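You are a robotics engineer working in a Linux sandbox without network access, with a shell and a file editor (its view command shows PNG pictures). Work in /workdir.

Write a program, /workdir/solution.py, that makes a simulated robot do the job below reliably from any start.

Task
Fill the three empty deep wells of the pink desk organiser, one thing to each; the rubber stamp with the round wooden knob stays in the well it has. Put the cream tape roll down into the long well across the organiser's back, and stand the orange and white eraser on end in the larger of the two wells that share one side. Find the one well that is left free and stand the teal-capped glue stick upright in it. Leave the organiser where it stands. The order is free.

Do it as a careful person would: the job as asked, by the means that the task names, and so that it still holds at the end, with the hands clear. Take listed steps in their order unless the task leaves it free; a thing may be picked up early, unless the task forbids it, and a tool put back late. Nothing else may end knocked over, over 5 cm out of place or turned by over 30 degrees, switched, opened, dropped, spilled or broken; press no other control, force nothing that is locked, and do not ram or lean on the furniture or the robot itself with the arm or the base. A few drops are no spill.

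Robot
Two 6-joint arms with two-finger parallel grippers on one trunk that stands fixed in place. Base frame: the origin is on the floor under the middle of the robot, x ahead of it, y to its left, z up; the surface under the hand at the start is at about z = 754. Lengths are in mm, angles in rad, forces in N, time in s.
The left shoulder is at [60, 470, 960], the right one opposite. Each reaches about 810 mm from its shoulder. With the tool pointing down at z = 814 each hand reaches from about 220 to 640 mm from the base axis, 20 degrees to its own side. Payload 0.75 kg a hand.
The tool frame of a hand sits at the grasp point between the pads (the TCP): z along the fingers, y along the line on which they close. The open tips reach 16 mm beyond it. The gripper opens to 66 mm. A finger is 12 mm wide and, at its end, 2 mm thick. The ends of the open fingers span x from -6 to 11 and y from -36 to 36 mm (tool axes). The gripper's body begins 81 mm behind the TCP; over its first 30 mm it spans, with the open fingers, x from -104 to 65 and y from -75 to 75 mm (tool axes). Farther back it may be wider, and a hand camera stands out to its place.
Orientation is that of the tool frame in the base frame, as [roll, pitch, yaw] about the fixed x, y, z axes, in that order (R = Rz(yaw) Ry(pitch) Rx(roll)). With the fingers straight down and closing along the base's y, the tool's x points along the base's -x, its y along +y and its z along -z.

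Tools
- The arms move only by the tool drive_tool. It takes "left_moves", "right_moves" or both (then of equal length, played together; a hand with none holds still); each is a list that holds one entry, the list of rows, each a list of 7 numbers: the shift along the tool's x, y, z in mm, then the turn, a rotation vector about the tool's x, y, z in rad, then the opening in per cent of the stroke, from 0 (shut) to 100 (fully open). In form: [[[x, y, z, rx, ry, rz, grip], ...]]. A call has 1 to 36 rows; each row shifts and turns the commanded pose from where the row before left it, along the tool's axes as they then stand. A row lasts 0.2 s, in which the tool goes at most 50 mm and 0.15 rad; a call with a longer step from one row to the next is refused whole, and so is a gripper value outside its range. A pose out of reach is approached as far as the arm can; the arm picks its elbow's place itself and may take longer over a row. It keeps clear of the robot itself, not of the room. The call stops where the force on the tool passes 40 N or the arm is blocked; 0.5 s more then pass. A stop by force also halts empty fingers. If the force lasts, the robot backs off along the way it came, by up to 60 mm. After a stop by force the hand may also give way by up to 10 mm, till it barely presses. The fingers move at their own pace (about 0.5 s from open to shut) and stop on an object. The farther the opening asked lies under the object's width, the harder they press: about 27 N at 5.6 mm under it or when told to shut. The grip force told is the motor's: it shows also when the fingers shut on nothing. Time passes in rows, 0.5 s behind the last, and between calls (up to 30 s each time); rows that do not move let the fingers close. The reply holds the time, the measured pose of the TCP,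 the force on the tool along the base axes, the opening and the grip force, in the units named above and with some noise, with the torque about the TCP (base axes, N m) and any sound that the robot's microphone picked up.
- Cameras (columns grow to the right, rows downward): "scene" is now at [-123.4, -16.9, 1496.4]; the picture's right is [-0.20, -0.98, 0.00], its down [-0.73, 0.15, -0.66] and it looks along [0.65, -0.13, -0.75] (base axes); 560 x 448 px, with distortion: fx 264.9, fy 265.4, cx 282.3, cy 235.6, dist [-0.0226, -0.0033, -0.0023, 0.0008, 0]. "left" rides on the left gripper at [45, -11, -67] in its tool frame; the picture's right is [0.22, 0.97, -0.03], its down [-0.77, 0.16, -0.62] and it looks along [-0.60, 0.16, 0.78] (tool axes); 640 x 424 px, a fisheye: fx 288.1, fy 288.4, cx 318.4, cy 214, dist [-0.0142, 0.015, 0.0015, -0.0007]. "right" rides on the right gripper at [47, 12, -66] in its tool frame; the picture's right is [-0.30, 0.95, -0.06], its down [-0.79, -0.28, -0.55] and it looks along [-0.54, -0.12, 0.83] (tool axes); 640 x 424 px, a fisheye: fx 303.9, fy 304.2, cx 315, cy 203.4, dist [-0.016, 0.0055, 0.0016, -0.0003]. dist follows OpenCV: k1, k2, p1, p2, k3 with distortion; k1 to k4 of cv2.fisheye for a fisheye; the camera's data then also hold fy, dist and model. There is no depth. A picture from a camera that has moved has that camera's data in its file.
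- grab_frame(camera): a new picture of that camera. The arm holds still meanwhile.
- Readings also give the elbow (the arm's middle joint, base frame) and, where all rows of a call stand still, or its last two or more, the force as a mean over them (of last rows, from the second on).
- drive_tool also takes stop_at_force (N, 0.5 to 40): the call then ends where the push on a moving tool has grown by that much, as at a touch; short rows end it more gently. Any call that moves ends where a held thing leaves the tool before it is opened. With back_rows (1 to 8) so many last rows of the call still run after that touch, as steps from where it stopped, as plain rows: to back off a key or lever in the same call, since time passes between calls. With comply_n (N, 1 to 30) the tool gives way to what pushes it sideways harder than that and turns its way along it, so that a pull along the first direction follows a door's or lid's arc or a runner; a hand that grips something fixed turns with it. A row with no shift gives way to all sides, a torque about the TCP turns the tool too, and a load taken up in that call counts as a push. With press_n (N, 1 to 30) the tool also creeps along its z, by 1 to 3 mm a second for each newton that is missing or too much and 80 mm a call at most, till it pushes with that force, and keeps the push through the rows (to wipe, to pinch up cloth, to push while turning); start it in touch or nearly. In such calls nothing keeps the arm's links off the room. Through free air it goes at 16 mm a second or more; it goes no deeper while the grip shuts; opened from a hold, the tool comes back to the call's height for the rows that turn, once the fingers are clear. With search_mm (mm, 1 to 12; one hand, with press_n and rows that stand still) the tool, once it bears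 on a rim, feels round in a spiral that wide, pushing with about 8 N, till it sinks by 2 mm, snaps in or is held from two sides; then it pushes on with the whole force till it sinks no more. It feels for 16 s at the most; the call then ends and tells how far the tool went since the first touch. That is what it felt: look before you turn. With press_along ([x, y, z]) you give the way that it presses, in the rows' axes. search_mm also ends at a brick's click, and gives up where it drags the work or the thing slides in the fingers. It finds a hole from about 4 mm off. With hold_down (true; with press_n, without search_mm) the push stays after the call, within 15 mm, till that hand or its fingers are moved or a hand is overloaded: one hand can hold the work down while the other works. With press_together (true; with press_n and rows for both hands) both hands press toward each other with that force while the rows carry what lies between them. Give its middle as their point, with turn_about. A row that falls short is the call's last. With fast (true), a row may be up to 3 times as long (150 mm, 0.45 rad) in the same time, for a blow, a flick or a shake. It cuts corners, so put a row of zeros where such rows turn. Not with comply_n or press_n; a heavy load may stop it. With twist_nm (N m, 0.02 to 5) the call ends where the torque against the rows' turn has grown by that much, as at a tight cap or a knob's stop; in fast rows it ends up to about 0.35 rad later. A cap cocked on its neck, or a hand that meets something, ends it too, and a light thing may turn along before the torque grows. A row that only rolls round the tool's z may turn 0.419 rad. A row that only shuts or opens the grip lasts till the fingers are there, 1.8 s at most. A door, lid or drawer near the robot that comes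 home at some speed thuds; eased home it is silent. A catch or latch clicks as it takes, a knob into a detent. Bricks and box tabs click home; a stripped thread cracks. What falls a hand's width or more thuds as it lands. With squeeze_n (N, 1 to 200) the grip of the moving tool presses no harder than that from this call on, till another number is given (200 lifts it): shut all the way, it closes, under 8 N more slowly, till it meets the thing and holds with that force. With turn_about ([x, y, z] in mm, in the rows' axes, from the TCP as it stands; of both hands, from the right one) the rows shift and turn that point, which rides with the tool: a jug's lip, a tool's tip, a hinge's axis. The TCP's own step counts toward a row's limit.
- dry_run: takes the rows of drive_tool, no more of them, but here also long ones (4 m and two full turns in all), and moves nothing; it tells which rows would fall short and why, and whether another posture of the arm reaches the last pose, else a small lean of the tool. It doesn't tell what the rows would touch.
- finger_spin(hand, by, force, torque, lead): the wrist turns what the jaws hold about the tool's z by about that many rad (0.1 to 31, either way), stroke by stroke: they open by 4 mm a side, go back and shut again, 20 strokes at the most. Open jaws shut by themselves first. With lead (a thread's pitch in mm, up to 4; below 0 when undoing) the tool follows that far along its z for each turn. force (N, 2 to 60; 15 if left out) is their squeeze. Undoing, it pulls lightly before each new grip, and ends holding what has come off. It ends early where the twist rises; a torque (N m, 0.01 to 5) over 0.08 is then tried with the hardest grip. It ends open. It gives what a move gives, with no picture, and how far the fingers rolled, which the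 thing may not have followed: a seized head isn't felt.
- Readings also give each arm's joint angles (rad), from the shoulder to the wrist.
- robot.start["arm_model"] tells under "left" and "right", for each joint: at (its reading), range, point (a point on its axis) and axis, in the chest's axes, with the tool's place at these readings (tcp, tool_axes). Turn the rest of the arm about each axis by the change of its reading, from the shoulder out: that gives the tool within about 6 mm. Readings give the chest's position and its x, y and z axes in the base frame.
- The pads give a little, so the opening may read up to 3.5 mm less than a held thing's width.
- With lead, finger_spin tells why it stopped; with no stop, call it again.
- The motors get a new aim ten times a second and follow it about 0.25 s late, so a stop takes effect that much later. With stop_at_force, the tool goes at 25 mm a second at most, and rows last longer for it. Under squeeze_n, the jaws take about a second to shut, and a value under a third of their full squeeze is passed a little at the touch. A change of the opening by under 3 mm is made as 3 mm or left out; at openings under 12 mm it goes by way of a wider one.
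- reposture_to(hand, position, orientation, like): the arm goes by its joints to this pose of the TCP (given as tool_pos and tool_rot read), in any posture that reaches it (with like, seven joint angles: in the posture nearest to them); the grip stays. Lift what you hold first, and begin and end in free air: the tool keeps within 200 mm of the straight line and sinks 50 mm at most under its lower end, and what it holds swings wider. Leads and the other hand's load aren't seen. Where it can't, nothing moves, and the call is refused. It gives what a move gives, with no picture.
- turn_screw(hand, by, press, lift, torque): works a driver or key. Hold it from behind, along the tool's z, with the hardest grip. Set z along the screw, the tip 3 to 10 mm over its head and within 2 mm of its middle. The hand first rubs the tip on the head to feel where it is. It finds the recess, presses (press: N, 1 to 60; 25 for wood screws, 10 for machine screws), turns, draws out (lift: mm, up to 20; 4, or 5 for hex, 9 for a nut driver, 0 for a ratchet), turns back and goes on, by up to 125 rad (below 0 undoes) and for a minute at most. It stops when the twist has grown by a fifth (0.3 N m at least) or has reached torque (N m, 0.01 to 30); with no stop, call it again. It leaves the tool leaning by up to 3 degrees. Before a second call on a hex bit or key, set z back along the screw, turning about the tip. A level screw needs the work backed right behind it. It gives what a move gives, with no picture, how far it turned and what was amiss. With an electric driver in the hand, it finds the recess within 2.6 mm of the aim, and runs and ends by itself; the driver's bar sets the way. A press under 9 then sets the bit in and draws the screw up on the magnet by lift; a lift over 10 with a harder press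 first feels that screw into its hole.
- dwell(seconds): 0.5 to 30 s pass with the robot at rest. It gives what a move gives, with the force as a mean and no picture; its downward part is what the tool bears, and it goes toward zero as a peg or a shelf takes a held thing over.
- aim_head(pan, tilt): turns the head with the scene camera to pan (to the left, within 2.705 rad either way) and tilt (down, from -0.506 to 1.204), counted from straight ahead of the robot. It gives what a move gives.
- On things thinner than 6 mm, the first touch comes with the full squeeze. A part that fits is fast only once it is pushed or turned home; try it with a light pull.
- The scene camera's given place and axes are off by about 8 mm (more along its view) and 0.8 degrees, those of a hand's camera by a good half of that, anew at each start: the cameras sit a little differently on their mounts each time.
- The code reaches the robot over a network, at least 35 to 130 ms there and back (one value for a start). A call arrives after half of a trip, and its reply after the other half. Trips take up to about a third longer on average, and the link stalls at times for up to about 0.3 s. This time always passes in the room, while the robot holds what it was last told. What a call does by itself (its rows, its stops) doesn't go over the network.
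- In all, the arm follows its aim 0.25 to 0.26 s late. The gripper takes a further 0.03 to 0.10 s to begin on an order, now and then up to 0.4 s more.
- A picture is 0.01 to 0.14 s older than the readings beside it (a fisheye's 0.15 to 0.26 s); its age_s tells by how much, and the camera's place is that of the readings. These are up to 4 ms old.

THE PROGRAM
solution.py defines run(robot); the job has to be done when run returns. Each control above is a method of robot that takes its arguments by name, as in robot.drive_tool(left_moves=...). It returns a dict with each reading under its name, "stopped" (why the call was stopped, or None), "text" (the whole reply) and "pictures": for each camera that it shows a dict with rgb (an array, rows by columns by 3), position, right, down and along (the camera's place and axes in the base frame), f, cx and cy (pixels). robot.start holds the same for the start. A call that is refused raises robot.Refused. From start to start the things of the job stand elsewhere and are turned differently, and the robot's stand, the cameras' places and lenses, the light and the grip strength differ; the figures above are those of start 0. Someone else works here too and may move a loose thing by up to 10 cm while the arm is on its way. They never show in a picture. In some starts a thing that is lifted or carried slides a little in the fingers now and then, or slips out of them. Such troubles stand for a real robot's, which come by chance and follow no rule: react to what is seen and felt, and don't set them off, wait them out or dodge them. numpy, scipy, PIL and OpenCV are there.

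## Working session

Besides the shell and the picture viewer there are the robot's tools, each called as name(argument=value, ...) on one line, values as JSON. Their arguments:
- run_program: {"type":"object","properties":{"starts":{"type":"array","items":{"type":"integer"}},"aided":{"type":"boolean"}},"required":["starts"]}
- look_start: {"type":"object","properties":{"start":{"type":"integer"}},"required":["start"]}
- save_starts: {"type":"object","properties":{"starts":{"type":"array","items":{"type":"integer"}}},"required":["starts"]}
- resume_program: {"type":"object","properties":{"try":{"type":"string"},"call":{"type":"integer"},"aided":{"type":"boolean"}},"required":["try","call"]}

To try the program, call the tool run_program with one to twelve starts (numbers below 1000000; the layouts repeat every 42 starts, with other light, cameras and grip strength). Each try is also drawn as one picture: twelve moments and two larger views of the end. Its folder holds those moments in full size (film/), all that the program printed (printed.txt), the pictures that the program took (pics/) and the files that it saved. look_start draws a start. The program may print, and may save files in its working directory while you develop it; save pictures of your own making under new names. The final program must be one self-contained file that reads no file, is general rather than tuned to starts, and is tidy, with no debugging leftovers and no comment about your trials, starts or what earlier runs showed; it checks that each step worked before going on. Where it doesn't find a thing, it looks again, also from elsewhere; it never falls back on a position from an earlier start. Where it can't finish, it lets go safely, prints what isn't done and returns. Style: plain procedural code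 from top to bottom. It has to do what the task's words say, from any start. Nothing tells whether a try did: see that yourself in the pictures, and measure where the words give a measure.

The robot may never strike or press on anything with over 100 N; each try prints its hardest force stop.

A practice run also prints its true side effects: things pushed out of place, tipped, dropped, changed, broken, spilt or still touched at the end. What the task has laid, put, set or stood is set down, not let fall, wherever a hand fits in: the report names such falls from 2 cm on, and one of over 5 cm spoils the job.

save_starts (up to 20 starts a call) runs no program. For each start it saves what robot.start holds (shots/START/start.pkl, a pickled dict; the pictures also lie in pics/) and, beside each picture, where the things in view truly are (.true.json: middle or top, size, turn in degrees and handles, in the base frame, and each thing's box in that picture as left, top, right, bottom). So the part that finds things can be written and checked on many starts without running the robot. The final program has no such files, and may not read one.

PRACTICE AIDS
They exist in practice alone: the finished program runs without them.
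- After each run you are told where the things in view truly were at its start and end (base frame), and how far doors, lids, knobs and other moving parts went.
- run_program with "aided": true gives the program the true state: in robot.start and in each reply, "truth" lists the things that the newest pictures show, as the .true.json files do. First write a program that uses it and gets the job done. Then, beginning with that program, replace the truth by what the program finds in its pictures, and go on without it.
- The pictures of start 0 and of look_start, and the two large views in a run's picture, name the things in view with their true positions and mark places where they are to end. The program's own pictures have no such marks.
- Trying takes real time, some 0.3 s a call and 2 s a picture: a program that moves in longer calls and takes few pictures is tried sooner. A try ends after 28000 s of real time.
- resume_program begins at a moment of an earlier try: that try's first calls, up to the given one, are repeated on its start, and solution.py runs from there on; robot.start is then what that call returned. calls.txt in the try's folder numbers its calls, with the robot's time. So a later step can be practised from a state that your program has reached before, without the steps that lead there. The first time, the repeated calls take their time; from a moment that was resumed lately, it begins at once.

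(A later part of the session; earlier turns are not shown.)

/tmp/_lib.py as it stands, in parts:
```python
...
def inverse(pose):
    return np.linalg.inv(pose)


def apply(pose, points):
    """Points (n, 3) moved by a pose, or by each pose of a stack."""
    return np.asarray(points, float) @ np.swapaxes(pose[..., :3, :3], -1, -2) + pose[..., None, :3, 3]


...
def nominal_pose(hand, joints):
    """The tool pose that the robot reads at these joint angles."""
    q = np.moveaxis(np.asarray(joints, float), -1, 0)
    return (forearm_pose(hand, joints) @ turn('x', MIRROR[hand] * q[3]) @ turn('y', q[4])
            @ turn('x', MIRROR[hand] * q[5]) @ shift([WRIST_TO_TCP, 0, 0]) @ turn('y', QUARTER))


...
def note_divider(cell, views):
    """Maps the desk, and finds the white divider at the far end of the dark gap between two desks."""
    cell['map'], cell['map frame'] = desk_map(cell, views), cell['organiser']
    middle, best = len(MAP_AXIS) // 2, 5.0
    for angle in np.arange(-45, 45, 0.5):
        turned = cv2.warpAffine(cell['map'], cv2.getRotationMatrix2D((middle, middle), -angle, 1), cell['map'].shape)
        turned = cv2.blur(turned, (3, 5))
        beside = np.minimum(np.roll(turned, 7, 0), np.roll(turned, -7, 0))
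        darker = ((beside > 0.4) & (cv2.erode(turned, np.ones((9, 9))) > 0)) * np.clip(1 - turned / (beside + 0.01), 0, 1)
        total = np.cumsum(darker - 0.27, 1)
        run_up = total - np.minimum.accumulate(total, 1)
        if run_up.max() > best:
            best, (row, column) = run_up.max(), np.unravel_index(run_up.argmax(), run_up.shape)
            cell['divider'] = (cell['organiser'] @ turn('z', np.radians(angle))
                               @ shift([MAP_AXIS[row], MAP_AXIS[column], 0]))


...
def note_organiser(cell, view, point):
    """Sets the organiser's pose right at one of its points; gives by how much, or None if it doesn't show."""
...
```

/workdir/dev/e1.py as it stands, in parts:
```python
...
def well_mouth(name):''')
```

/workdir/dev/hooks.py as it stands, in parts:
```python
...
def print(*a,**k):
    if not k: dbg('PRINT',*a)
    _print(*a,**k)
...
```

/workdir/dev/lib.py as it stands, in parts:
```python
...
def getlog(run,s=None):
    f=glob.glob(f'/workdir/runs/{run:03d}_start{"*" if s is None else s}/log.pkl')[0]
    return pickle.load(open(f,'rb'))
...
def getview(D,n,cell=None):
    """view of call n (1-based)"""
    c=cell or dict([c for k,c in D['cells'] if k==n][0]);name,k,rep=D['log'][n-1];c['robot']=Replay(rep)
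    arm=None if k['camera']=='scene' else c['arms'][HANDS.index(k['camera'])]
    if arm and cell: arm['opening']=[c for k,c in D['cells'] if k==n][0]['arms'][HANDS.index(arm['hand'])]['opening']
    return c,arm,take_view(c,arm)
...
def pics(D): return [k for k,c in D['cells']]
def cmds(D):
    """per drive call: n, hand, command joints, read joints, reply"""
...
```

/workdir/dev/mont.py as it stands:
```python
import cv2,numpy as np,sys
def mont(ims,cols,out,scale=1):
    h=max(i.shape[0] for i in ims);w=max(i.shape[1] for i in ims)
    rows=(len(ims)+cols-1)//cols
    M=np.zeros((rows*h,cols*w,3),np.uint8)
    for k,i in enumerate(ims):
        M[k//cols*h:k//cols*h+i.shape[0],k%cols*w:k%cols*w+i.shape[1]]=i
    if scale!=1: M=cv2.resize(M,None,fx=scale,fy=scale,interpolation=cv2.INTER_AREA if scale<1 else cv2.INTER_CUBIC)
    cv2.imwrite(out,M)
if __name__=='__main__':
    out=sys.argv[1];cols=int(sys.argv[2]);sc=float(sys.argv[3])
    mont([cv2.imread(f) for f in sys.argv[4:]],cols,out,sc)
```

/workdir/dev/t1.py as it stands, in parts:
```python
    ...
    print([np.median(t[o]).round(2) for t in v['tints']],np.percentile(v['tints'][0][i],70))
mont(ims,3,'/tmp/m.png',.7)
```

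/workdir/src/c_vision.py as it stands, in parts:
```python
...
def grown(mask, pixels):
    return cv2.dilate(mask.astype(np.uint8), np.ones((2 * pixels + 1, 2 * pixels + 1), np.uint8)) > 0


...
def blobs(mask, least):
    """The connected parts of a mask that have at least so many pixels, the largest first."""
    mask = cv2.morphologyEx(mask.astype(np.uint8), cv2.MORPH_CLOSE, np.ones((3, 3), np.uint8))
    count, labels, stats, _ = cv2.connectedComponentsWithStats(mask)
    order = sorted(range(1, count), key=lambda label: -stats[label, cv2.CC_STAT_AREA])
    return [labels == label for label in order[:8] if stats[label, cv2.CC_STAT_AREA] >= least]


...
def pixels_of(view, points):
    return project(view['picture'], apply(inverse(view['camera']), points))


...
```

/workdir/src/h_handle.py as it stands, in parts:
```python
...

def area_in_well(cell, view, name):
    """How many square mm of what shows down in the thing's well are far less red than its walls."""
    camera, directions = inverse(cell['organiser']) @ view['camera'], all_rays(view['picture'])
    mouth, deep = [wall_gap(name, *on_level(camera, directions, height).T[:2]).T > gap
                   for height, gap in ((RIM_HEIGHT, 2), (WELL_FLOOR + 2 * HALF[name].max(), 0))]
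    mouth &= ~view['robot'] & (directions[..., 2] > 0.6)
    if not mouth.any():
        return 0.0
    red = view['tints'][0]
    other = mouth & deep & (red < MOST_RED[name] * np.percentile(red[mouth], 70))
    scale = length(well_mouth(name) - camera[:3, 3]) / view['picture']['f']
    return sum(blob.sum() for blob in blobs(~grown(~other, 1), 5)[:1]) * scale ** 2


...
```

run_program(starts=[211,212,213,214,215,216,217,218,219,220,221,222], aided=true)

```text
start 211: the program ran to its end; ended at 390 s after 169 calls; force stops 0; side effects: none; picture: runs/018_start211/film.png
truly, at the start (base frame, mm): tape roll middle [352.0, 74.0, 764.0], turned 18.0 degrees; glue stick middle [320.0, 284.0, 804.0], turned 86.0 degrees; pink organiser small well top [441.0, 236.0, 760.0], turned -80.0 degrees; eraser middle [443.0, -49.0, 762.0], turned -91.0 degrees; rubber stamp middle [497.0, 97.0, 799.0], turned 10.0 degrees; upper drawer of the pink organiser middle [473.0, 167.0, 812.0], slid to 0.0 (shut 0.0, open 72.0); lower drawer of the pink organiser middle [473.0, 167.0, 772.0], slid to 0.0 (shut 0.0, open 72.0); desk organiser middle [506.0, 173.0, 806.0], turned -80.0 degrees
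truly, at the end (base frame, mm): tape roll middle [545.0, 218.0, 785.0], turned 99.0 degrees; pink organiser long well top [553.0, 182.0, 760.0], turned -80.0 degrees; glue stick middle [440.0, 232.0, 808.0], turned 31.0 degrees; pink organiser small well top [441.0, 237.0, 760.0], turned -80.0 degrees; eraser middle [490.0, 247.0, 791.0], turned 177.0 degrees; upper drawer of the pink organiser middle [473.0, 168.0, 812.0], slid to 0.0 (shut 0.0, open 72.0)
truly, parts that move: upper drawer of the pink organiser slides from 0 (shut) to 72 (open) mm: 0 at the start, 0 to 0 on the way, 0 at the end; lower drawer of the pink organiser slides from 0 (shut) to 72 (open) mm: 0 at the start, 0 to 0 on the way, 0 at the end

start 212: the program ran to its end; ended at 432 s after 181 calls; force stops 0; side effects: none; picture: runs/018_start212/film.png
truly, at the start (base frame, mm): tape roll middle [384.0, 68.0, 750.0], turned 173.0 degrees; glue stick middle [330.0, 84.0, 790.0], turned -112.0 degrees; pink organiser small well top [501.0, 89.0, 746.0], turned -97.0 degrees; eraser middle [400.0, -180.0, 748.0], turned 94.0 degrees; rubber stamp middle [515.0, -60.0, 785.0], turned -7.0 degrees; upper drawer of the pink organiser middle [512.0, 14.0, 798.0], slid to 0.0 (shut 0.0, open 72.0); lower drawer of the pink organiser middle [512.0, 14.0, 758.0], slid to 0.0 (shut 0.0, open 72.0); desk organiser middle [545.0, 11.0, 792.0], turned -97.0 degrees
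truly, at the end (base frame, mm): tape roll middle [587.0, -57.0, 771.0], turned 65.0 degrees; pink organiser long well top [593.0, 5.0, 746.0], turned -96.0 degrees; glue stick middle [500.0, 91.0, 794.0], turned -124.0 degrees; pink organiser small well top [501.0, 89.0, 746.0], turned -96.0 degrees; eraser middle [546.0, 81.0, 777.0], turned -7.0 degrees; pink organiser square well top [549.0, 84.0, 746.0], turned -96.0 degrees
truly, parts that move: upper drawer of the pink organiser slides from 0 (shut) to 72 (open) mm: 0 at the start, 0 to 0 on the way, 0 at the end; lower drawer of the pink organiser slides from 0 (shut) to 72 (open) mm: 0 at the start, 0 to 0 on the way, 0 at the end

start 213: the program ran to its end; ended at 519 s after 228 calls; force stops 0; side effects: none; picture: runs/018_start213/film.png
truly, at the start (base frame, mm): tape roll middle [335.0, -47.0, 752.0], turned 19.0 degrees; glue stick middle [374.0, 73.0, 793.0], turned 126.0 degrees; pink organiser small well top [522.0, 191.0, 748.0], turned -66.0 degrees; eraser middle [455.0, -220.0, 750.0], turned 125.0 degrees; upper drawer of the pink organiser middle [570.0, 132.0, 801.0], slid to 0.0 (shut 0.0, open 72.0)
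truly, at the end (base frame, mm): tape roll middle [638.0, 170.0, 773.0], turned -97.0 degrees; pink organiser long well top [641.0, 167.0, 748.0], turned -65.0 degrees; glue stick middle [519.0, 192.0, 797.0], turned 149.0 degrees; pink organiser small well top [519.0, 192.0, 748.0], turned -65.0 degrees; eraser middle [563.0, 211.0, 779.0], turned -165.0 degrees
truly, parts that move: upper drawer of the pink organiser slides from 0 (shut) to 72 (open) mm: 0 at the start, 0 to 0 on the way, 0 at the end; lower drawer of the pink organiser slides from 0 (shut) to 72 (open) mm: 0 at the start, 0 to 0 on the way, 0 at the end
Setback: the tape roll slid in the fingers.
Setback: the eraser slipped out of the fingers.
Setback: the eraser slipped out of the fingers.
Setback: the eraser slipped out of the fingers.
Setback: the eraser slid in the fingers.

start 214: the program ran to its end; ended at 435 s after 200 calls; force stops 0; side effects: none; picture: runs/018_start214/film.png
truly, at the start (base frame, mm): tape roll middle [361.0, 162.0, 761.0], turned -106.0 degrees; glue stick middle [423.0, 140.0, 801.0], turned -147.0 degrees; pink organiser small well top [474.0, 197.0, 757.0], turned -84.0 degrees; eraser middle [296.0, -10.0, 759.0], turned -174.0 degrees; rubber stamp middle [520.0, 54.0, 796.0], turned 6.0 degrees; upper drawer of the pink organiser middle [501.0, 126.0, 809.0], slid to 0.0 (shut 0.0, open 72.0); lower drawer of the pink organiser middle [501.0, 126.0, 770.0], slid to 0.0 (shut 0.0, open 72.0); desk organiser middle [534.0, 129.0, 803.0], turned -84.0 degrees; printed sheet middle [617.0, -253.0, 754.0], its own corners [[464.0, -154.0, 753.0], [473.0, -364.0, 755.0], [770.0, -350.0, 762.0], [760.0, -141.0, 753.0]], 100%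 lying open
truly, at the end (base frame, mm): tape roll middle [583.0, 160.0, 782.0], turned 85.0 degrees; glue stick middle [474.0, 196.0, 805.0], turned 32.0 degrees; pink organiser small well top [473.0, 196.0, 757.0], turned -83.0 degrees; eraser middle [520.0, 202.0, 788.0], turned -6.0 degrees
truly, parts that move: upper drawer of the pink organiser slides from 0 (shut) to 72 (open) mm: 0 at the start, 0 to 0 on the way, 0 at the end; lower drawer of the pink organiser slides from 0 (shut) to 72 (open) mm: 0 at the start, 0 to 0 on the way, 0 at the end
Setback: the tape roll slipped out of the fingers.

start 215: the program ran to its end; ended at 405 s after 184 calls; force stops 0; side effects: none; picture: runs/018_start215/film.png
truly, at the start (base frame, mm): tape roll middle [379.0, 10.0, 762.0], turned -131.0 degrees; glue stick middle [273.0, 142.0, 803.0], turned 79.0 degrees; pink organiser small well top [453.0, 91.0, 758.0], turned -89.0 degrees; eraser middle [311.0, -190.0, 760.0], turned 94.0 degrees; pink organiser square well top [500.0, 92.0, 758.0], turned -89.0 degrees; rubber stamp middle [486.0, -55.0, 797.0], turned 1.0 degrees; upper drawer of the pink organiser middle [473.0, 18.0, 810.0], slid to 0.0 (shut 0.0, open 72.0); desk organiser middle [507.0, 18.0, 804.0], turned -89.0 degrees; lower drawer of the pink organiser middle [473.0, 18.0, 771.0], slid to 0.0 (shut 0.0, open 72.0); printed sheet middle [648.0, -262.0, 755.0], its own corners [[489.0, -174.0, 754.0], [511.0, -382.0, 756.0], [806.0, -350.0, 763.0], [784.0, -142.0, 754.0]], 100% lying open
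truly, at the end (base frame, mm): tape roll middle [553.0, 43.0, 783.0], turned 111.0 degrees; glue stick middle [450.0, 95.0, 807.0], turned 79.0 degrees; pink organiser small well top [451.0, 93.0, 758.0], turned -89.0 degrees; eraser middle [499.0, 93.0, 789.0], turned 169.0 degrees
truly, parts that move: upper drawer of the pink organiser slides from 0 (shut) to 72 (open) mm: 0 at the start, 0 to 0 on the way, 0 at the end; lower drawer of the pink organiser slides from 0 (shut) to 72 (open) mm: 0 at the start, 0 to 0 on the way, 0 at the end
Setback: the tape roll slipped out of the fingers.

start 216: the program ran to its end; ended at 399 s after 172 calls; force stops 0; side effects: none; picture: runs/018_start216/film.png
truly, at the start (base frame, mm): tape roll middle [273.0, -115.0, 751.0], turned 86.0 degrees; glue stick middle [250.0, 206.0, 791.0], turned 90.0 degrees; pink organiser small well top [390.0, 61.0, 747.0], turned -83.0 degrees; eraser middle [382.0, -200.0, 749.0], turned 118.0 degrees; upper drawer of the pink organiser middle [418.0, -10.0, 799.0], slid to 0.0 (shut 0.0, open 72.0); rubber stamp middle [438.0, -81.0, 786.0], turned 7.0 degrees; desk organiser middle [451.0, -6.0, 793.0], turned -83.0 degrees; lower drawer of the pink organiser middle [418.0, -10.0, 759.0], slid to 0.0 (shut 0.0, open 72.0); printed sheet middle [578.0, -297.0, 744.0], its own corners [[425.0, -199.0, 743.0], [435.0, -409.0, 745.0], [731.0, -394.0, 752.0], [722.0, -185.0, 743.0]], 100% lying open
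truly, at the end (base frame, mm): tape roll middle [506.0, -28.0, 772.0], turned -97.0 degrees; pink organiser long well top [500.0, 2.0, 747.0], turned -82.0 degrees; glue stick middle [389.0, 57.0, 795.0], turned 91.0 degrees; pink organiser small well top [390.0, 61.0, 747.0], turned -82.0 degrees; eraser middle [437.0, 65.0, 778.0], turned 4.0 degrees
truly, parts that move: upper drawer of the pink organiser slides from 0 (shut) to 72 (open) mm: 0 at the start, 0 to 0 on the way, 0 at the end; lower drawer of the pink organiser slides from 0 (shut) to 72 (open) mm: 0 at the start, 0 to 0 on the way, 0 at the end

start 217: the program ran to its end; ended at 429 s after 187 calls; force stops 0; side effects: none; picture: runs/018_start217/film.png
truly, at the start (base frame, mm): tape roll middle [462.0, 17.0, 754.0], turned 113.0 degrees; glue stick middle [364.0, 172.0, 794.0], turned -162.0 degrees; pink organiser small well top [514.0, 131.0, 750.0], turned -66.0 degrees; eraser middle [349.0, -139.0, 751.0], turned 128.0 degrees; upper drawer of the pink organiser middle [561.0, 72.0, 802.0], slid to 0.0 (shut 0.0, open 72.0); rubber stamp middle [601.0, 10.0, 789.0], turned 24.0 degrees; lower drawer of the pink organiser middle [561.0, 72.0, 762.0], slid to 0.0 (shut 0.0, open 72.0); desk organiser middle [591.0, 85.0, 796.0], turned -66.0 degrees
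truly, at the end (base frame, mm): tape roll middle [617.0, 162.0, 775.0], turned -75.0 degrees; glue stick middle [511.0, 134.0, 798.0], turned -145.0 degrees; pink organiser small well top [514.0, 135.0, 750.0], turned -67.0 degrees; eraser middle [559.0, 151.0, 781.0], turned -173.0 degrees
truly, parts that move: upper drawer of the pink organiser slides from 0 (shut) to 72 (open) mm: 0 at the start, 0 to 0 on the way, 0 at the end; lower drawer of the pink organiser slides from 0 (shut) to 72 (open) mm: 0 at the start, 0 to 0 on the way, 0 at the end
Setback: the eraser has moved.

start 218: the program ran to its end; ended at 395 s after 175 calls; force stops 0; side effects: none; picture: runs/018_start218/film.png
truly, at the start (base frame, mm): tape roll middle [271.0, 117.0, 765.0], turned 53.0 degrees; glue stick middle [319.0, 47.0, 805.0], turned 61.0 degrees; pink organiser small well top [395.0, 94.0, 761.0], turned -79.0 degrees; eraser middle [265.0, -85.0, 762.0], turned 90.0 degrees; upper drawer of the pink organiser middle [427.0, 26.0, 813.0], slid to 0.0 (shut 0.0, open 72.0); rubber stamp middle [453.0, -44.0, 800.0], turned 11.0 degrees; desk organiser middle [460.0, 32.0, 807.0], turned -79.0 degrees; lower drawer of the pink organiser middle [427.0, 26.0, 773.0], slid to 0.0 (shut 0.0, open 72.0)
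truly, at the end (base frame, mm): tape roll middle [508.0, 67.0, 786.0], turned 102.0 degrees; pink organiser long well top [507.0, 41.0, 761.0], turned -80.0 degrees; glue stick middle [395.0, 96.0, 809.0], turned 63.0 degrees; pink organiser small well top [395.0, 96.0, 761.0], turned -80.0 degrees; eraser middle [443.0, 106.0, 792.0], turned -3.0 degrees
truly, parts that move: upper drawer of the pink organiser slides from 0 (shut) to 72 (open) mm: 0 at the start, 0 to 0 on the way, 0 at the end; lower drawer of the pink organiser slides from 0 (shut) to 72 (open) mm: 0 at the start, 0 to 0 on the way, 0 at the end
Setback: the tape roll has moved.
Setback: the tape roll slid in the fingers.

start 219: the program ran to its end; ended at 434 s after 184 calls; force stops 0; side effects: none; picture: runs/018_start219/film.png
truly, at the start (base frame, mm): tape roll middle [507.0, 26.0, 760.0], turned -54.0 degrees; glue stick middle [526.0, 195.0, 801.0], turned 1.0 degrees; pink organiser small well top [593.0, 192.0, 756.0], turned -63.0 degrees; eraser middle [557.0, -225.0, 758.0], turned -113.0 degrees; upper drawer of the pink organiser middle [644.0, 136.0, 808.0], slid to 0.0 (shut 0.0, open 72.0); lower drawer of the pink organiser middle [644.0, 136.0, 769.0], slid to 0.0 (shut 0.0, open 72.0); rubber stamp middle [688.0, 76.0, 795.0], turned 27.0 degrees
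truly, at the end (base frame, mm): tape roll middle [689.0, 238.0, 781.0], turned -60.0 degrees; pink organiser long well top [712.0, 175.0, 756.0], turned -62.0 degrees; glue stick middle [586.0, 198.0, 805.0], turned -10.0 degrees; pink organiser small well top [589.0, 193.0, 756.0], turned -62.0 degrees; eraser middle [635.0, 208.0, 787.0], turned -171.0 degrees; pink organiser square well top [631.0, 215.0, 756.0], turned -62.0 degrees
truly, parts that move: upper drawer of the pink organiser slides from 0 (shut) to 72 (open) mm: 0 at the start, 0 to 0 on the way, 0 at the end; lower drawer of the pink organiser slides from 0 (shut) to 72 (open) mm: 0 at the start, 0 to 0 on the way, 0 at the end

start 220: the program ran to its end; ended at 702 s after 340 calls; force stops 0; side effects: eraser on the floor; picture: runs/018_start220/film.png
truly, at the start (base frame, mm): tape roll middle [335.0, -92.0, 754.0], turned -3.0 degrees; glue stick middle [274.0, -20.0, 794.0], turned -97.0 degrees; pink organiser small well top [494.0, 30.0, 750.0], turned -83.0 degrees; eraser middle [349.0, -314.0, 751.0], turned 38.0 degrees; upper drawer of the pink organiser middle [522.0, -41.0, 802.0], slid to 0.0 (shut 0.0, open 72.0); lower drawer of the pink organiser middle [522.0, -41.0, 762.0], slid to 0.0 (shut 0.0, open 72.0); desk organiser middle [556.0, -37.0, 796.0], turned -83.0 degrees; rubber stamp middle [543.0, -112.0, 789.0], turned 7.0 degrees
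truly, at the end (base frame, mm): tape roll middle [609.0, -90.0, 775.0], turned 116.0 degrees; glue stick middle [494.0, 20.0, 798.0], turned 43.0 degrees; pink organiser small well top [492.0, 30.0, 750.0], turned -84.0 degrees; pink organiser square well top [539.0, 35.0, 750.0], turned -84.0 degrees
truly, parts that move: upper drawer of the pink organiser slides from 0 (shut) to 72 (open) mm: 0 at the start, 0 to 0 on the way, 0 at the end; lower drawer of the pink organiser slides from 0 (shut) to 72 (open) mm: 0 at the start, 0 to 0 on the way, 0 at the end
Setback: the eraser slipped out of the fingers.
Setback: the eraser is nowhere in view.
Setback: the eraser is nowhere in view.
Setback: the eraser is nowhere in view.
Setback: the eraser is nowhere in view.
Setback: the eraser is nowhere in view.

start 221: the program ran to its end; ended at 416 s after 186 calls; force stops 0; side effects: none; picture: runs/018_start221/film.png
truly, at the start (base frame, mm): tape roll middle [313.0, -34.0, 751.0], turned 14.0 degrees; glue stick middle [387.0, 32.0, 792.0], turned -87.0 degrees; pink organiser small well top [466.0, 80.0, 747.0], turned -74.0 degrees; eraser middle [414.0, -67.0, 749.0], turned -20.0 degrees; upper drawer of the pink organiser middle [504.0, 14.0, 800.0], slid to 0.0 (shut 0.0, open 72.0); desk organiser middle [536.0, 23.0, 793.0], turned -74.0 degrees; rubber stamp middle [535.0, -53.0, 786.0], turned 16.0 degrees; lower drawer of the pink organiser middle [504.0, 14.0, 760.0], slid to 0.0 (shut 0.0, open 72.0)
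truly, at the end (base frame, mm): tape roll middle [565.0, 97.0, 773.0], turned -58.0 degrees; glue stick middle [464.0, 77.0, 796.0], turned -80.0 degrees; pink organiser small well top [464.0, 79.0, 747.0], turned -73.0 degrees; eraser middle [510.0, 95.0, 778.0], turned 0.0 degrees
truly, parts that move: upper drawer of the pink organiser slides from 0 (shut) to 72 (open) mm: 0 at the start, 0 to 0 on the way, 0 at the end; lower drawer of the pink organiser slides from 0 (shut) to 72 (open) mm: 0 at the start, 0 to 0 on the way, 0 at the end
Setback: the tape roll slid in the fingers.
Setback: the eraser slipped out of the fingers.

start 222: the program ran to its end; ended at 380 s after 158 calls; force stops 0; side effects: none; picture: runs/018_start222/film.png
truly, at the start (base frame, mm): tape roll middle [279.0, -37.0, 751.0], turned 23.0 degrees; glue stick middle [284.0, 77.0, 791.0], turned -107.0 degrees; pink organiser small well top [568.0, 136.0, 747.0], turned -104.0 degrees; eraser middle [287.0, -167.0, 749.0], turned -167.0 degrees; rubber stamp middle [563.0, -14.0, 786.0], turned -14.0 degrees; upper drawer of the pink organiser middle [569.0, 60.0, 799.0], slid to 0.0 (shut 0.0, open 72.0); lower drawer of the pink organiser middle [569.0, 60.0, 760.0], slid to 0.0 (shut 0.0, open 72.0); desk organiser middle [601.0, 52.0, 793.0], turned -104.0 degrees; printed sheet middle [647.0, -253.0, 744.0], its own corners [[486.0, -168.0, 743.0], [513.0, -376.0, 745.0], [807.0, -337.0, 752.0], [781.0, -130.0, 743.0]], 100% lying open
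truly, at the end (base frame, mm): tape roll middle [646.0, 94.0, 772.0], turned -101.0 degrees; glue stick middle [571.0, 134.0, 795.0], turned -125.0 degrees; pink organiser small well top [568.0, 135.0, 747.0], turned -104.0 degrees; eraser middle [612.0, 125.0, 778.0], turned -29.0 degrees
truly, parts that move: upper drawer of the pink organiser slides from 0 (shut) to 72 (open) mm: 0 at the start, 0 to 0 on the way, 0 at the end; lower drawer of the pink organiser slides from 0 (shut) to 72 (open) mm: 0 at the start, 0 to 0 on the way, 0 at the end
Setback: the eraser has moved.
```

```bash
cd /workdir/dev && export OMP_NUM_THREADS=1 && cat ../runs/018_start220/printed.txt; grep -B14 -A3 "slipped" ../runs/018_start220/debug.txt | cut -c1-160; grep "area eraser" ../runs/018_start220/debug.txt | tr '\n' ' '; cat slips.py; python3 slips.py 13 14 15 16 17 18
```

```text
Setback: the eraser slipped out of the fingers.
Setback: the eraser is nowhere in view.
Setback: the eraser is nowhere in view.
Setback: the eraser is nowhere in view.
Setback: the eraser is nowhere in view.
Setback: the eraser is nowhere in view.
[126] seen eraser [ 352.2 -313.7  748.9] up [0. 1. 0.] yaw 128 vs truth [ 0.7 -2.8  0.8] 0.2s
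[126] plan take eraser right lean 30 2.1s
[127] opening 42.0 -> 42.1 0.0 []
[129] track desk [-0.1 -0.9  0.4  0. ] 0.79 sum 45
[131] glide right calls 2 err [ 0.4  1.  -0.5] [ 3.4 -1.2  6. ] F [4.1, 3.2, 5.5] z 35.3 push 4.0
[132] glide right calls 1 err [0.4 0.5 0.4] [ 2.2 -1.7 -3. ] F [2.7, 2.2, 5.1] z 18.0 push 0.8
[133] track desk [ 0.2 -0.1 -0.8  0.5] 0.73 sum 52
[134] opening 0.0 -> 20.7 31.5 []
[135] glide right calls 1 err [-1.7 -1.5 -3.5] [-1.9 11.7 -2.2] F [10.4, 5.8, -9.9] z 53.4 push 4.2
[136] track tight [-0.3  0.  -0.7 -0.1  0.1 -0.1] 0.82 sum 54
[136] track wide [ 0.   0.  -2.  -0.  -0.3  0.1] 0.84 sum 57
[136] spot cost 81 [360.8  21.3 774.1] lean -60
[136] no way in
[137] STOPPED stopped in row 9 (right hand): the held thing left the tool; the commanded pose is now the measured one
[137] PRINT Setback: the eraser slipped out of the fingers.
[138] opening 66.0 -> 65.5 0.0 []
[140] not seen eraser
[142] not seen eraser
[167] area eraser 0 [169] area eraser 0 [171] area eraser 0 [200] area eraser 0 [202] area eraser 0 [204] area eraser 15 [233] area eraser 0 [235] area eraser 0 [237] area eraser 11 [267] area eraser 0 [269] area eraser 0 [271] area eraser 2 [301] area eraser 12 [303] area eraser 0 [305] area eraser 0 [334] area eraser 0 [336] area eraser 8 [338] area eraser 37 from lib import *
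for f in sorted(sum([glob.glob(f'/workdir/runs/{int(r):03d}_*/log.pkl') for r in sys.argv[1:]],[])):
    D=pickle.load(open(f,'rb'));prev={};O=inverse(D['cell']['organiser'])
    for n,h,Q,q,rep in cmds(D):
        if rep[h+'_grasp_force']<5: t0=rep['time_s'];n0=n
        if rep[h+'_grip_width']<3 and prev.get(h,9)>3 : 
            print(f[14:-8],n,'calls since grip',n-n0-1,'rows',len(Q),(rep['stopped'] or '')[8:17],'w',prev[h],'tool at',apply(O,[rep[h+'_tool_pos']])[0].round(),[(t['name'][0],apply(O,[t['centre']])[0].round()) for t in rep.get('truth') or [] if t['name'] in NAMES and gap_to([ORGANISER_BOX],apply(O,[t['centre']]))>-5])
        prev[h]=rep[h+'_grip_width']
013_start2 135 calls since grip 2 rows 10 in row 6  w 20.9 tool at [ 237. -123.   46.] [('e', array([ 207., -125.,    8.]))]
014_start10 42 calls since grip 4 rows 21 in row 11 w 23.0 tool at [ -16. -194.  264.] [('t', array([  50., -239.,   11.])), ('g', array([  12., -153.,   15.])), ('e', array([ 253., -244.,    8.]))]
014_start10 83 calls since grip 4 rows 20 in row 8  w 23.5 tool at [  36. -189.  101.] [('t', array([  50., -239.,   11.])), ('g', array([  31., -149.,   15.])), ('e', array([ 253., -244.,    8.]))]
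015_start34 107 calls since grip 2 rows 10 in row 8  w 21.0 tool at [ 106. -183.   56.] [('e', array([ 104., -197.,    7.]))]
015_start34 129 calls since grip 4 rows 25 in row 11 w 21.0 tool at [  34. -201.   78.] [('e', array([  72., -188.,    7.]))]
015_start34 174 calls since grip 2 rows 10 in row 8  w 21.0 tool at [ -88. -200.   53.] [('e', array([-114., -200.,    7.]))]
015_start36 137 calls since grip 4 rows 28 in row 7  w 20.8 tool at [ 175. -256.   91.] [('e', array([ 180., -279.,    9.]))]
015_start36 162 calls since grip 2 rows 10 in row 8  w 20.8 tool at [ 160. -249.   57.] [('e', array([ 172., -273.,    9.]))]
017_start205 133 calls since grip 2 rows 10 in row 8  w 20.8 tool at [ 241. -256.   43.] [('e', array([ 273., -262.,    8.]))]
018_start213 133 calls since grip 2 rows 10 in row 7  w 20.9 tool at [ 297. -279.   50.] [('e', array([ 268., -284.,    8.]))]
018_start213 151 calls since grip 2 rows 10 in row 9  w 20.9 tool at [ 297. -279.   54.] [('e', array([ 272., -282.,    8.]))]
018_start213 166 calls since grip 2 rows 10 in row 9  w 20.9 tool at [ 240. -288.   52.] [('e', array([ 267., -282.,    8.]))]
018_start214 83 calls since grip 2 rows 10 in row 8  w 15.4 tool at [-122. -212.   87.] [('t', array([ -89., -205.,    9.])), ('e', array([ 112., -254.,    7.]))]
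018_start215 80 calls since grip 2 rows 10 in row 7  w 15.4 tool at [-147. -137.   79.] [('t', array([-157., -150.,   26.])), ('e', array([ 207., -191.,    7.]))]
018_start220 137 calls since grip 4 rows 27 in row 9  w 20.7 tool at [ 177. -286.   83.] []
```

View /workdir/runs/018_start220/film.png

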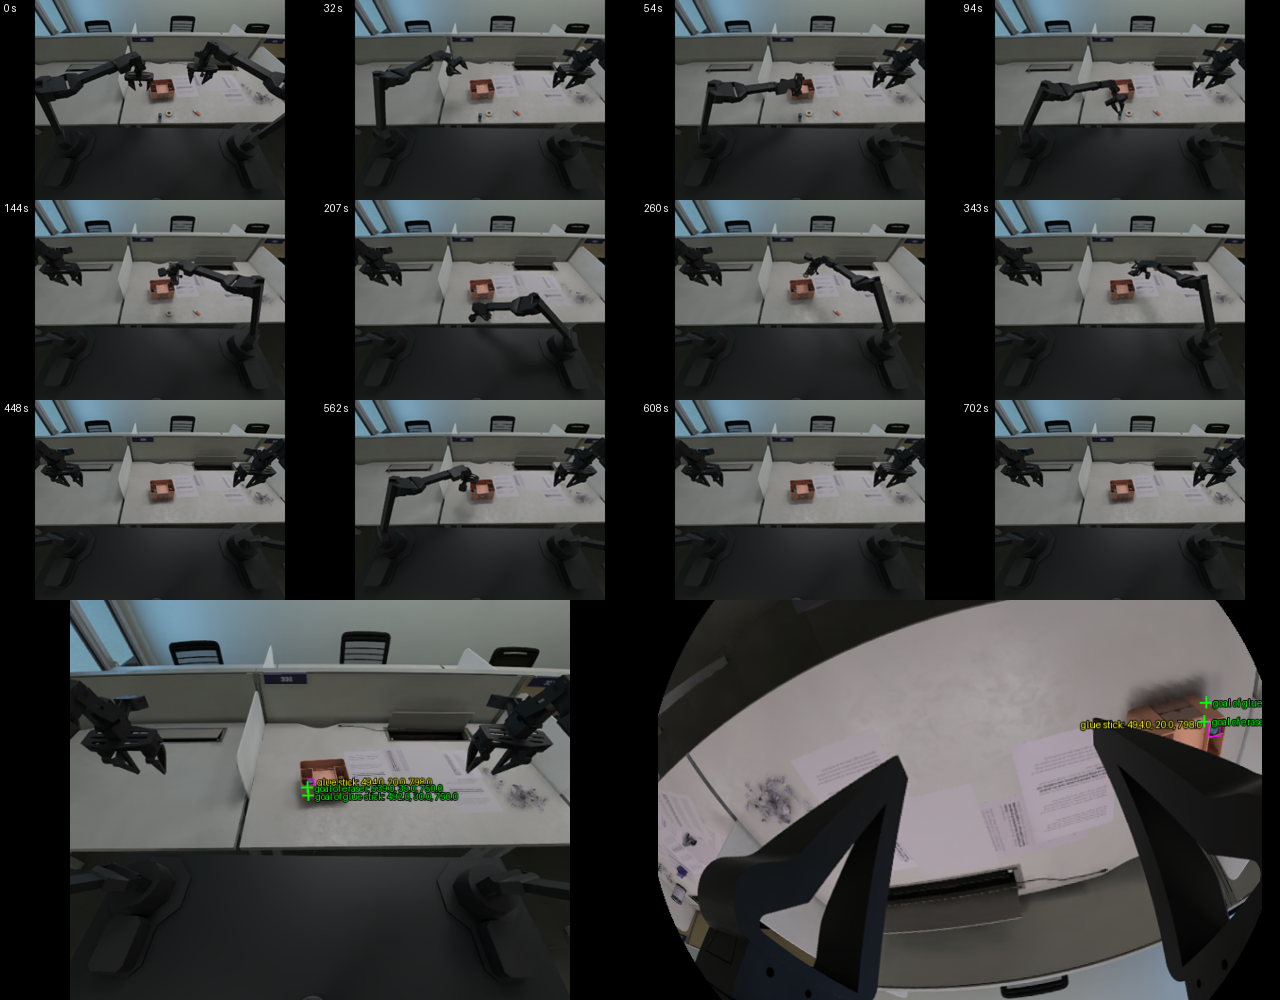

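```bash
cd /workdir/dev && export OMP_NUM_THREADS=1 && cat > paths.py <<'E'
from lib import *
ims=[]
for a in sys.argv[1:]:
    r,s=a.split(':');D=getlog(int(r),s);c=D['cell'];O=inverse(c['map frame'])
    im=np.dstack([np.clip(c['map']*180,0,255).astype(np.uint8)]*3).copy()
    px=lambda P:[(int(y/2.5+180),int(x/2.5+180)) for x,y,z in P]
    prev={}
    for n,h,Q,q,rep in cmds(D):
        if prev.get(h,0)>10:
            P=apply(O,apply(nominal_pose(h,Q),[[3,0,16]])[:,0])
            for p,z in zip(px(P),P[:,2]): cv2.circle(im,p,2,(0,0,255) if rep['stopped'] else (int(np.clip(z*1.2,0,255)),160,0),-1)
        prev[h]=rep[h+'_grasp_force']
    im=np.ascontiguousarray(np.rot90(im));cv2.putText(im,a,(5,20),0,.6,(0,255,255),2);ims.append(im)
mont(ims,4,'/tmp/m.png',1)
E
python3 paths.py 18:220 18:213 18:222 18:219 16:107 17:203 14:10 18:216
```

```text
(no output)
```

View /tmp/m.png

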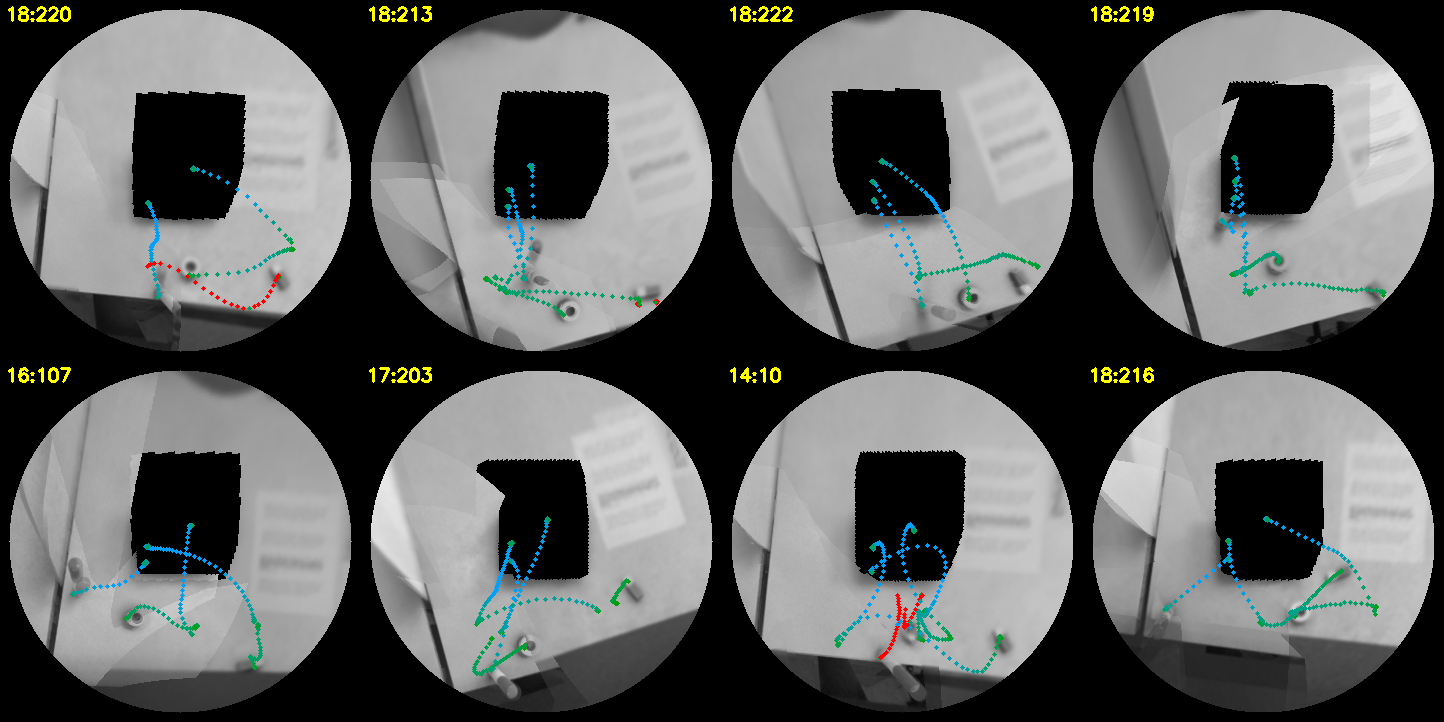

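```bash
cd /workdir/dev && export OMP_NUM_THREADS=1 && cat > t1.py <<'E'
from lib import *
import inspect,lib
g=dict(vars(lib));exec(inspect.getsource(area_in_well).replace('    return sum(','    return other,mouth,sum('),g);F=g['area_in_well']
ims=[]
for r,s,n in [(18,220,338),(18,220,204),(16,107,51),(13,69,200),(16,38,174),(18,222,-1)]:
    D=getlog(r,s);n=n if n>0 else pics(D)[-1];c,arm,v=getview(D,n);note_organiser(c,v,well_mouth('eraser'));o,i,A=F(c,v,'eraser')
    u,w=pixels_of(v,apply(c['organiser'],[well_mouth('eraser')]))[0];M=np.array([[2,0,120-2*u],[0,2,120-2*w]])
    im=np.clip(v['picture']['rgb'][...,::-1]*1.8,0,255).astype(np.uint8);ims.append(cv2.warpAffine(im,M,(240,240)));im[o]=(0,255,255);ims.append(cv2.warpAffine(im,M,(240,240)))
    b=blobs(~grown(~o,1),5)[0];ring=grown(b,7)&~grown(b,4)&i
    print(s,round(A),'blob',[round(float(np.median(t[b])),2) for t in v['tints']],'ring',[round(float(np.median(t[ring])),2) for t in v['tints']],np.percentile(v['tints'][0][i],70))
mont(ims,6,'/tmp/m.png',.9)
E
python3 t1.py
```

```text
220 37 blob [0.34, 0.09, -0.92] ring [0.38, 0.1, -0.98] 0.6816202
220 15 blob [0.34, 0.07, -0.89] ring [0.38, 0.09, -1.04] 0.6859625
107 28 blob [0.28, 0.09, -1.11] ring [0.41, 0.1, -1.54] 0.6251846
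69 46 blob [0.08, -0.01, -0.91] ring [0.62, 0.13, -1.98] 0.56787664
38 114 blob [0.09, -0.0, -0.77] ring [0.63, 0.1, -1.59] 0.58729744
222 133 blob [0.06, 0.01, -0.52] ring [0.51, 0.1, -1.96] 0.44759145
```

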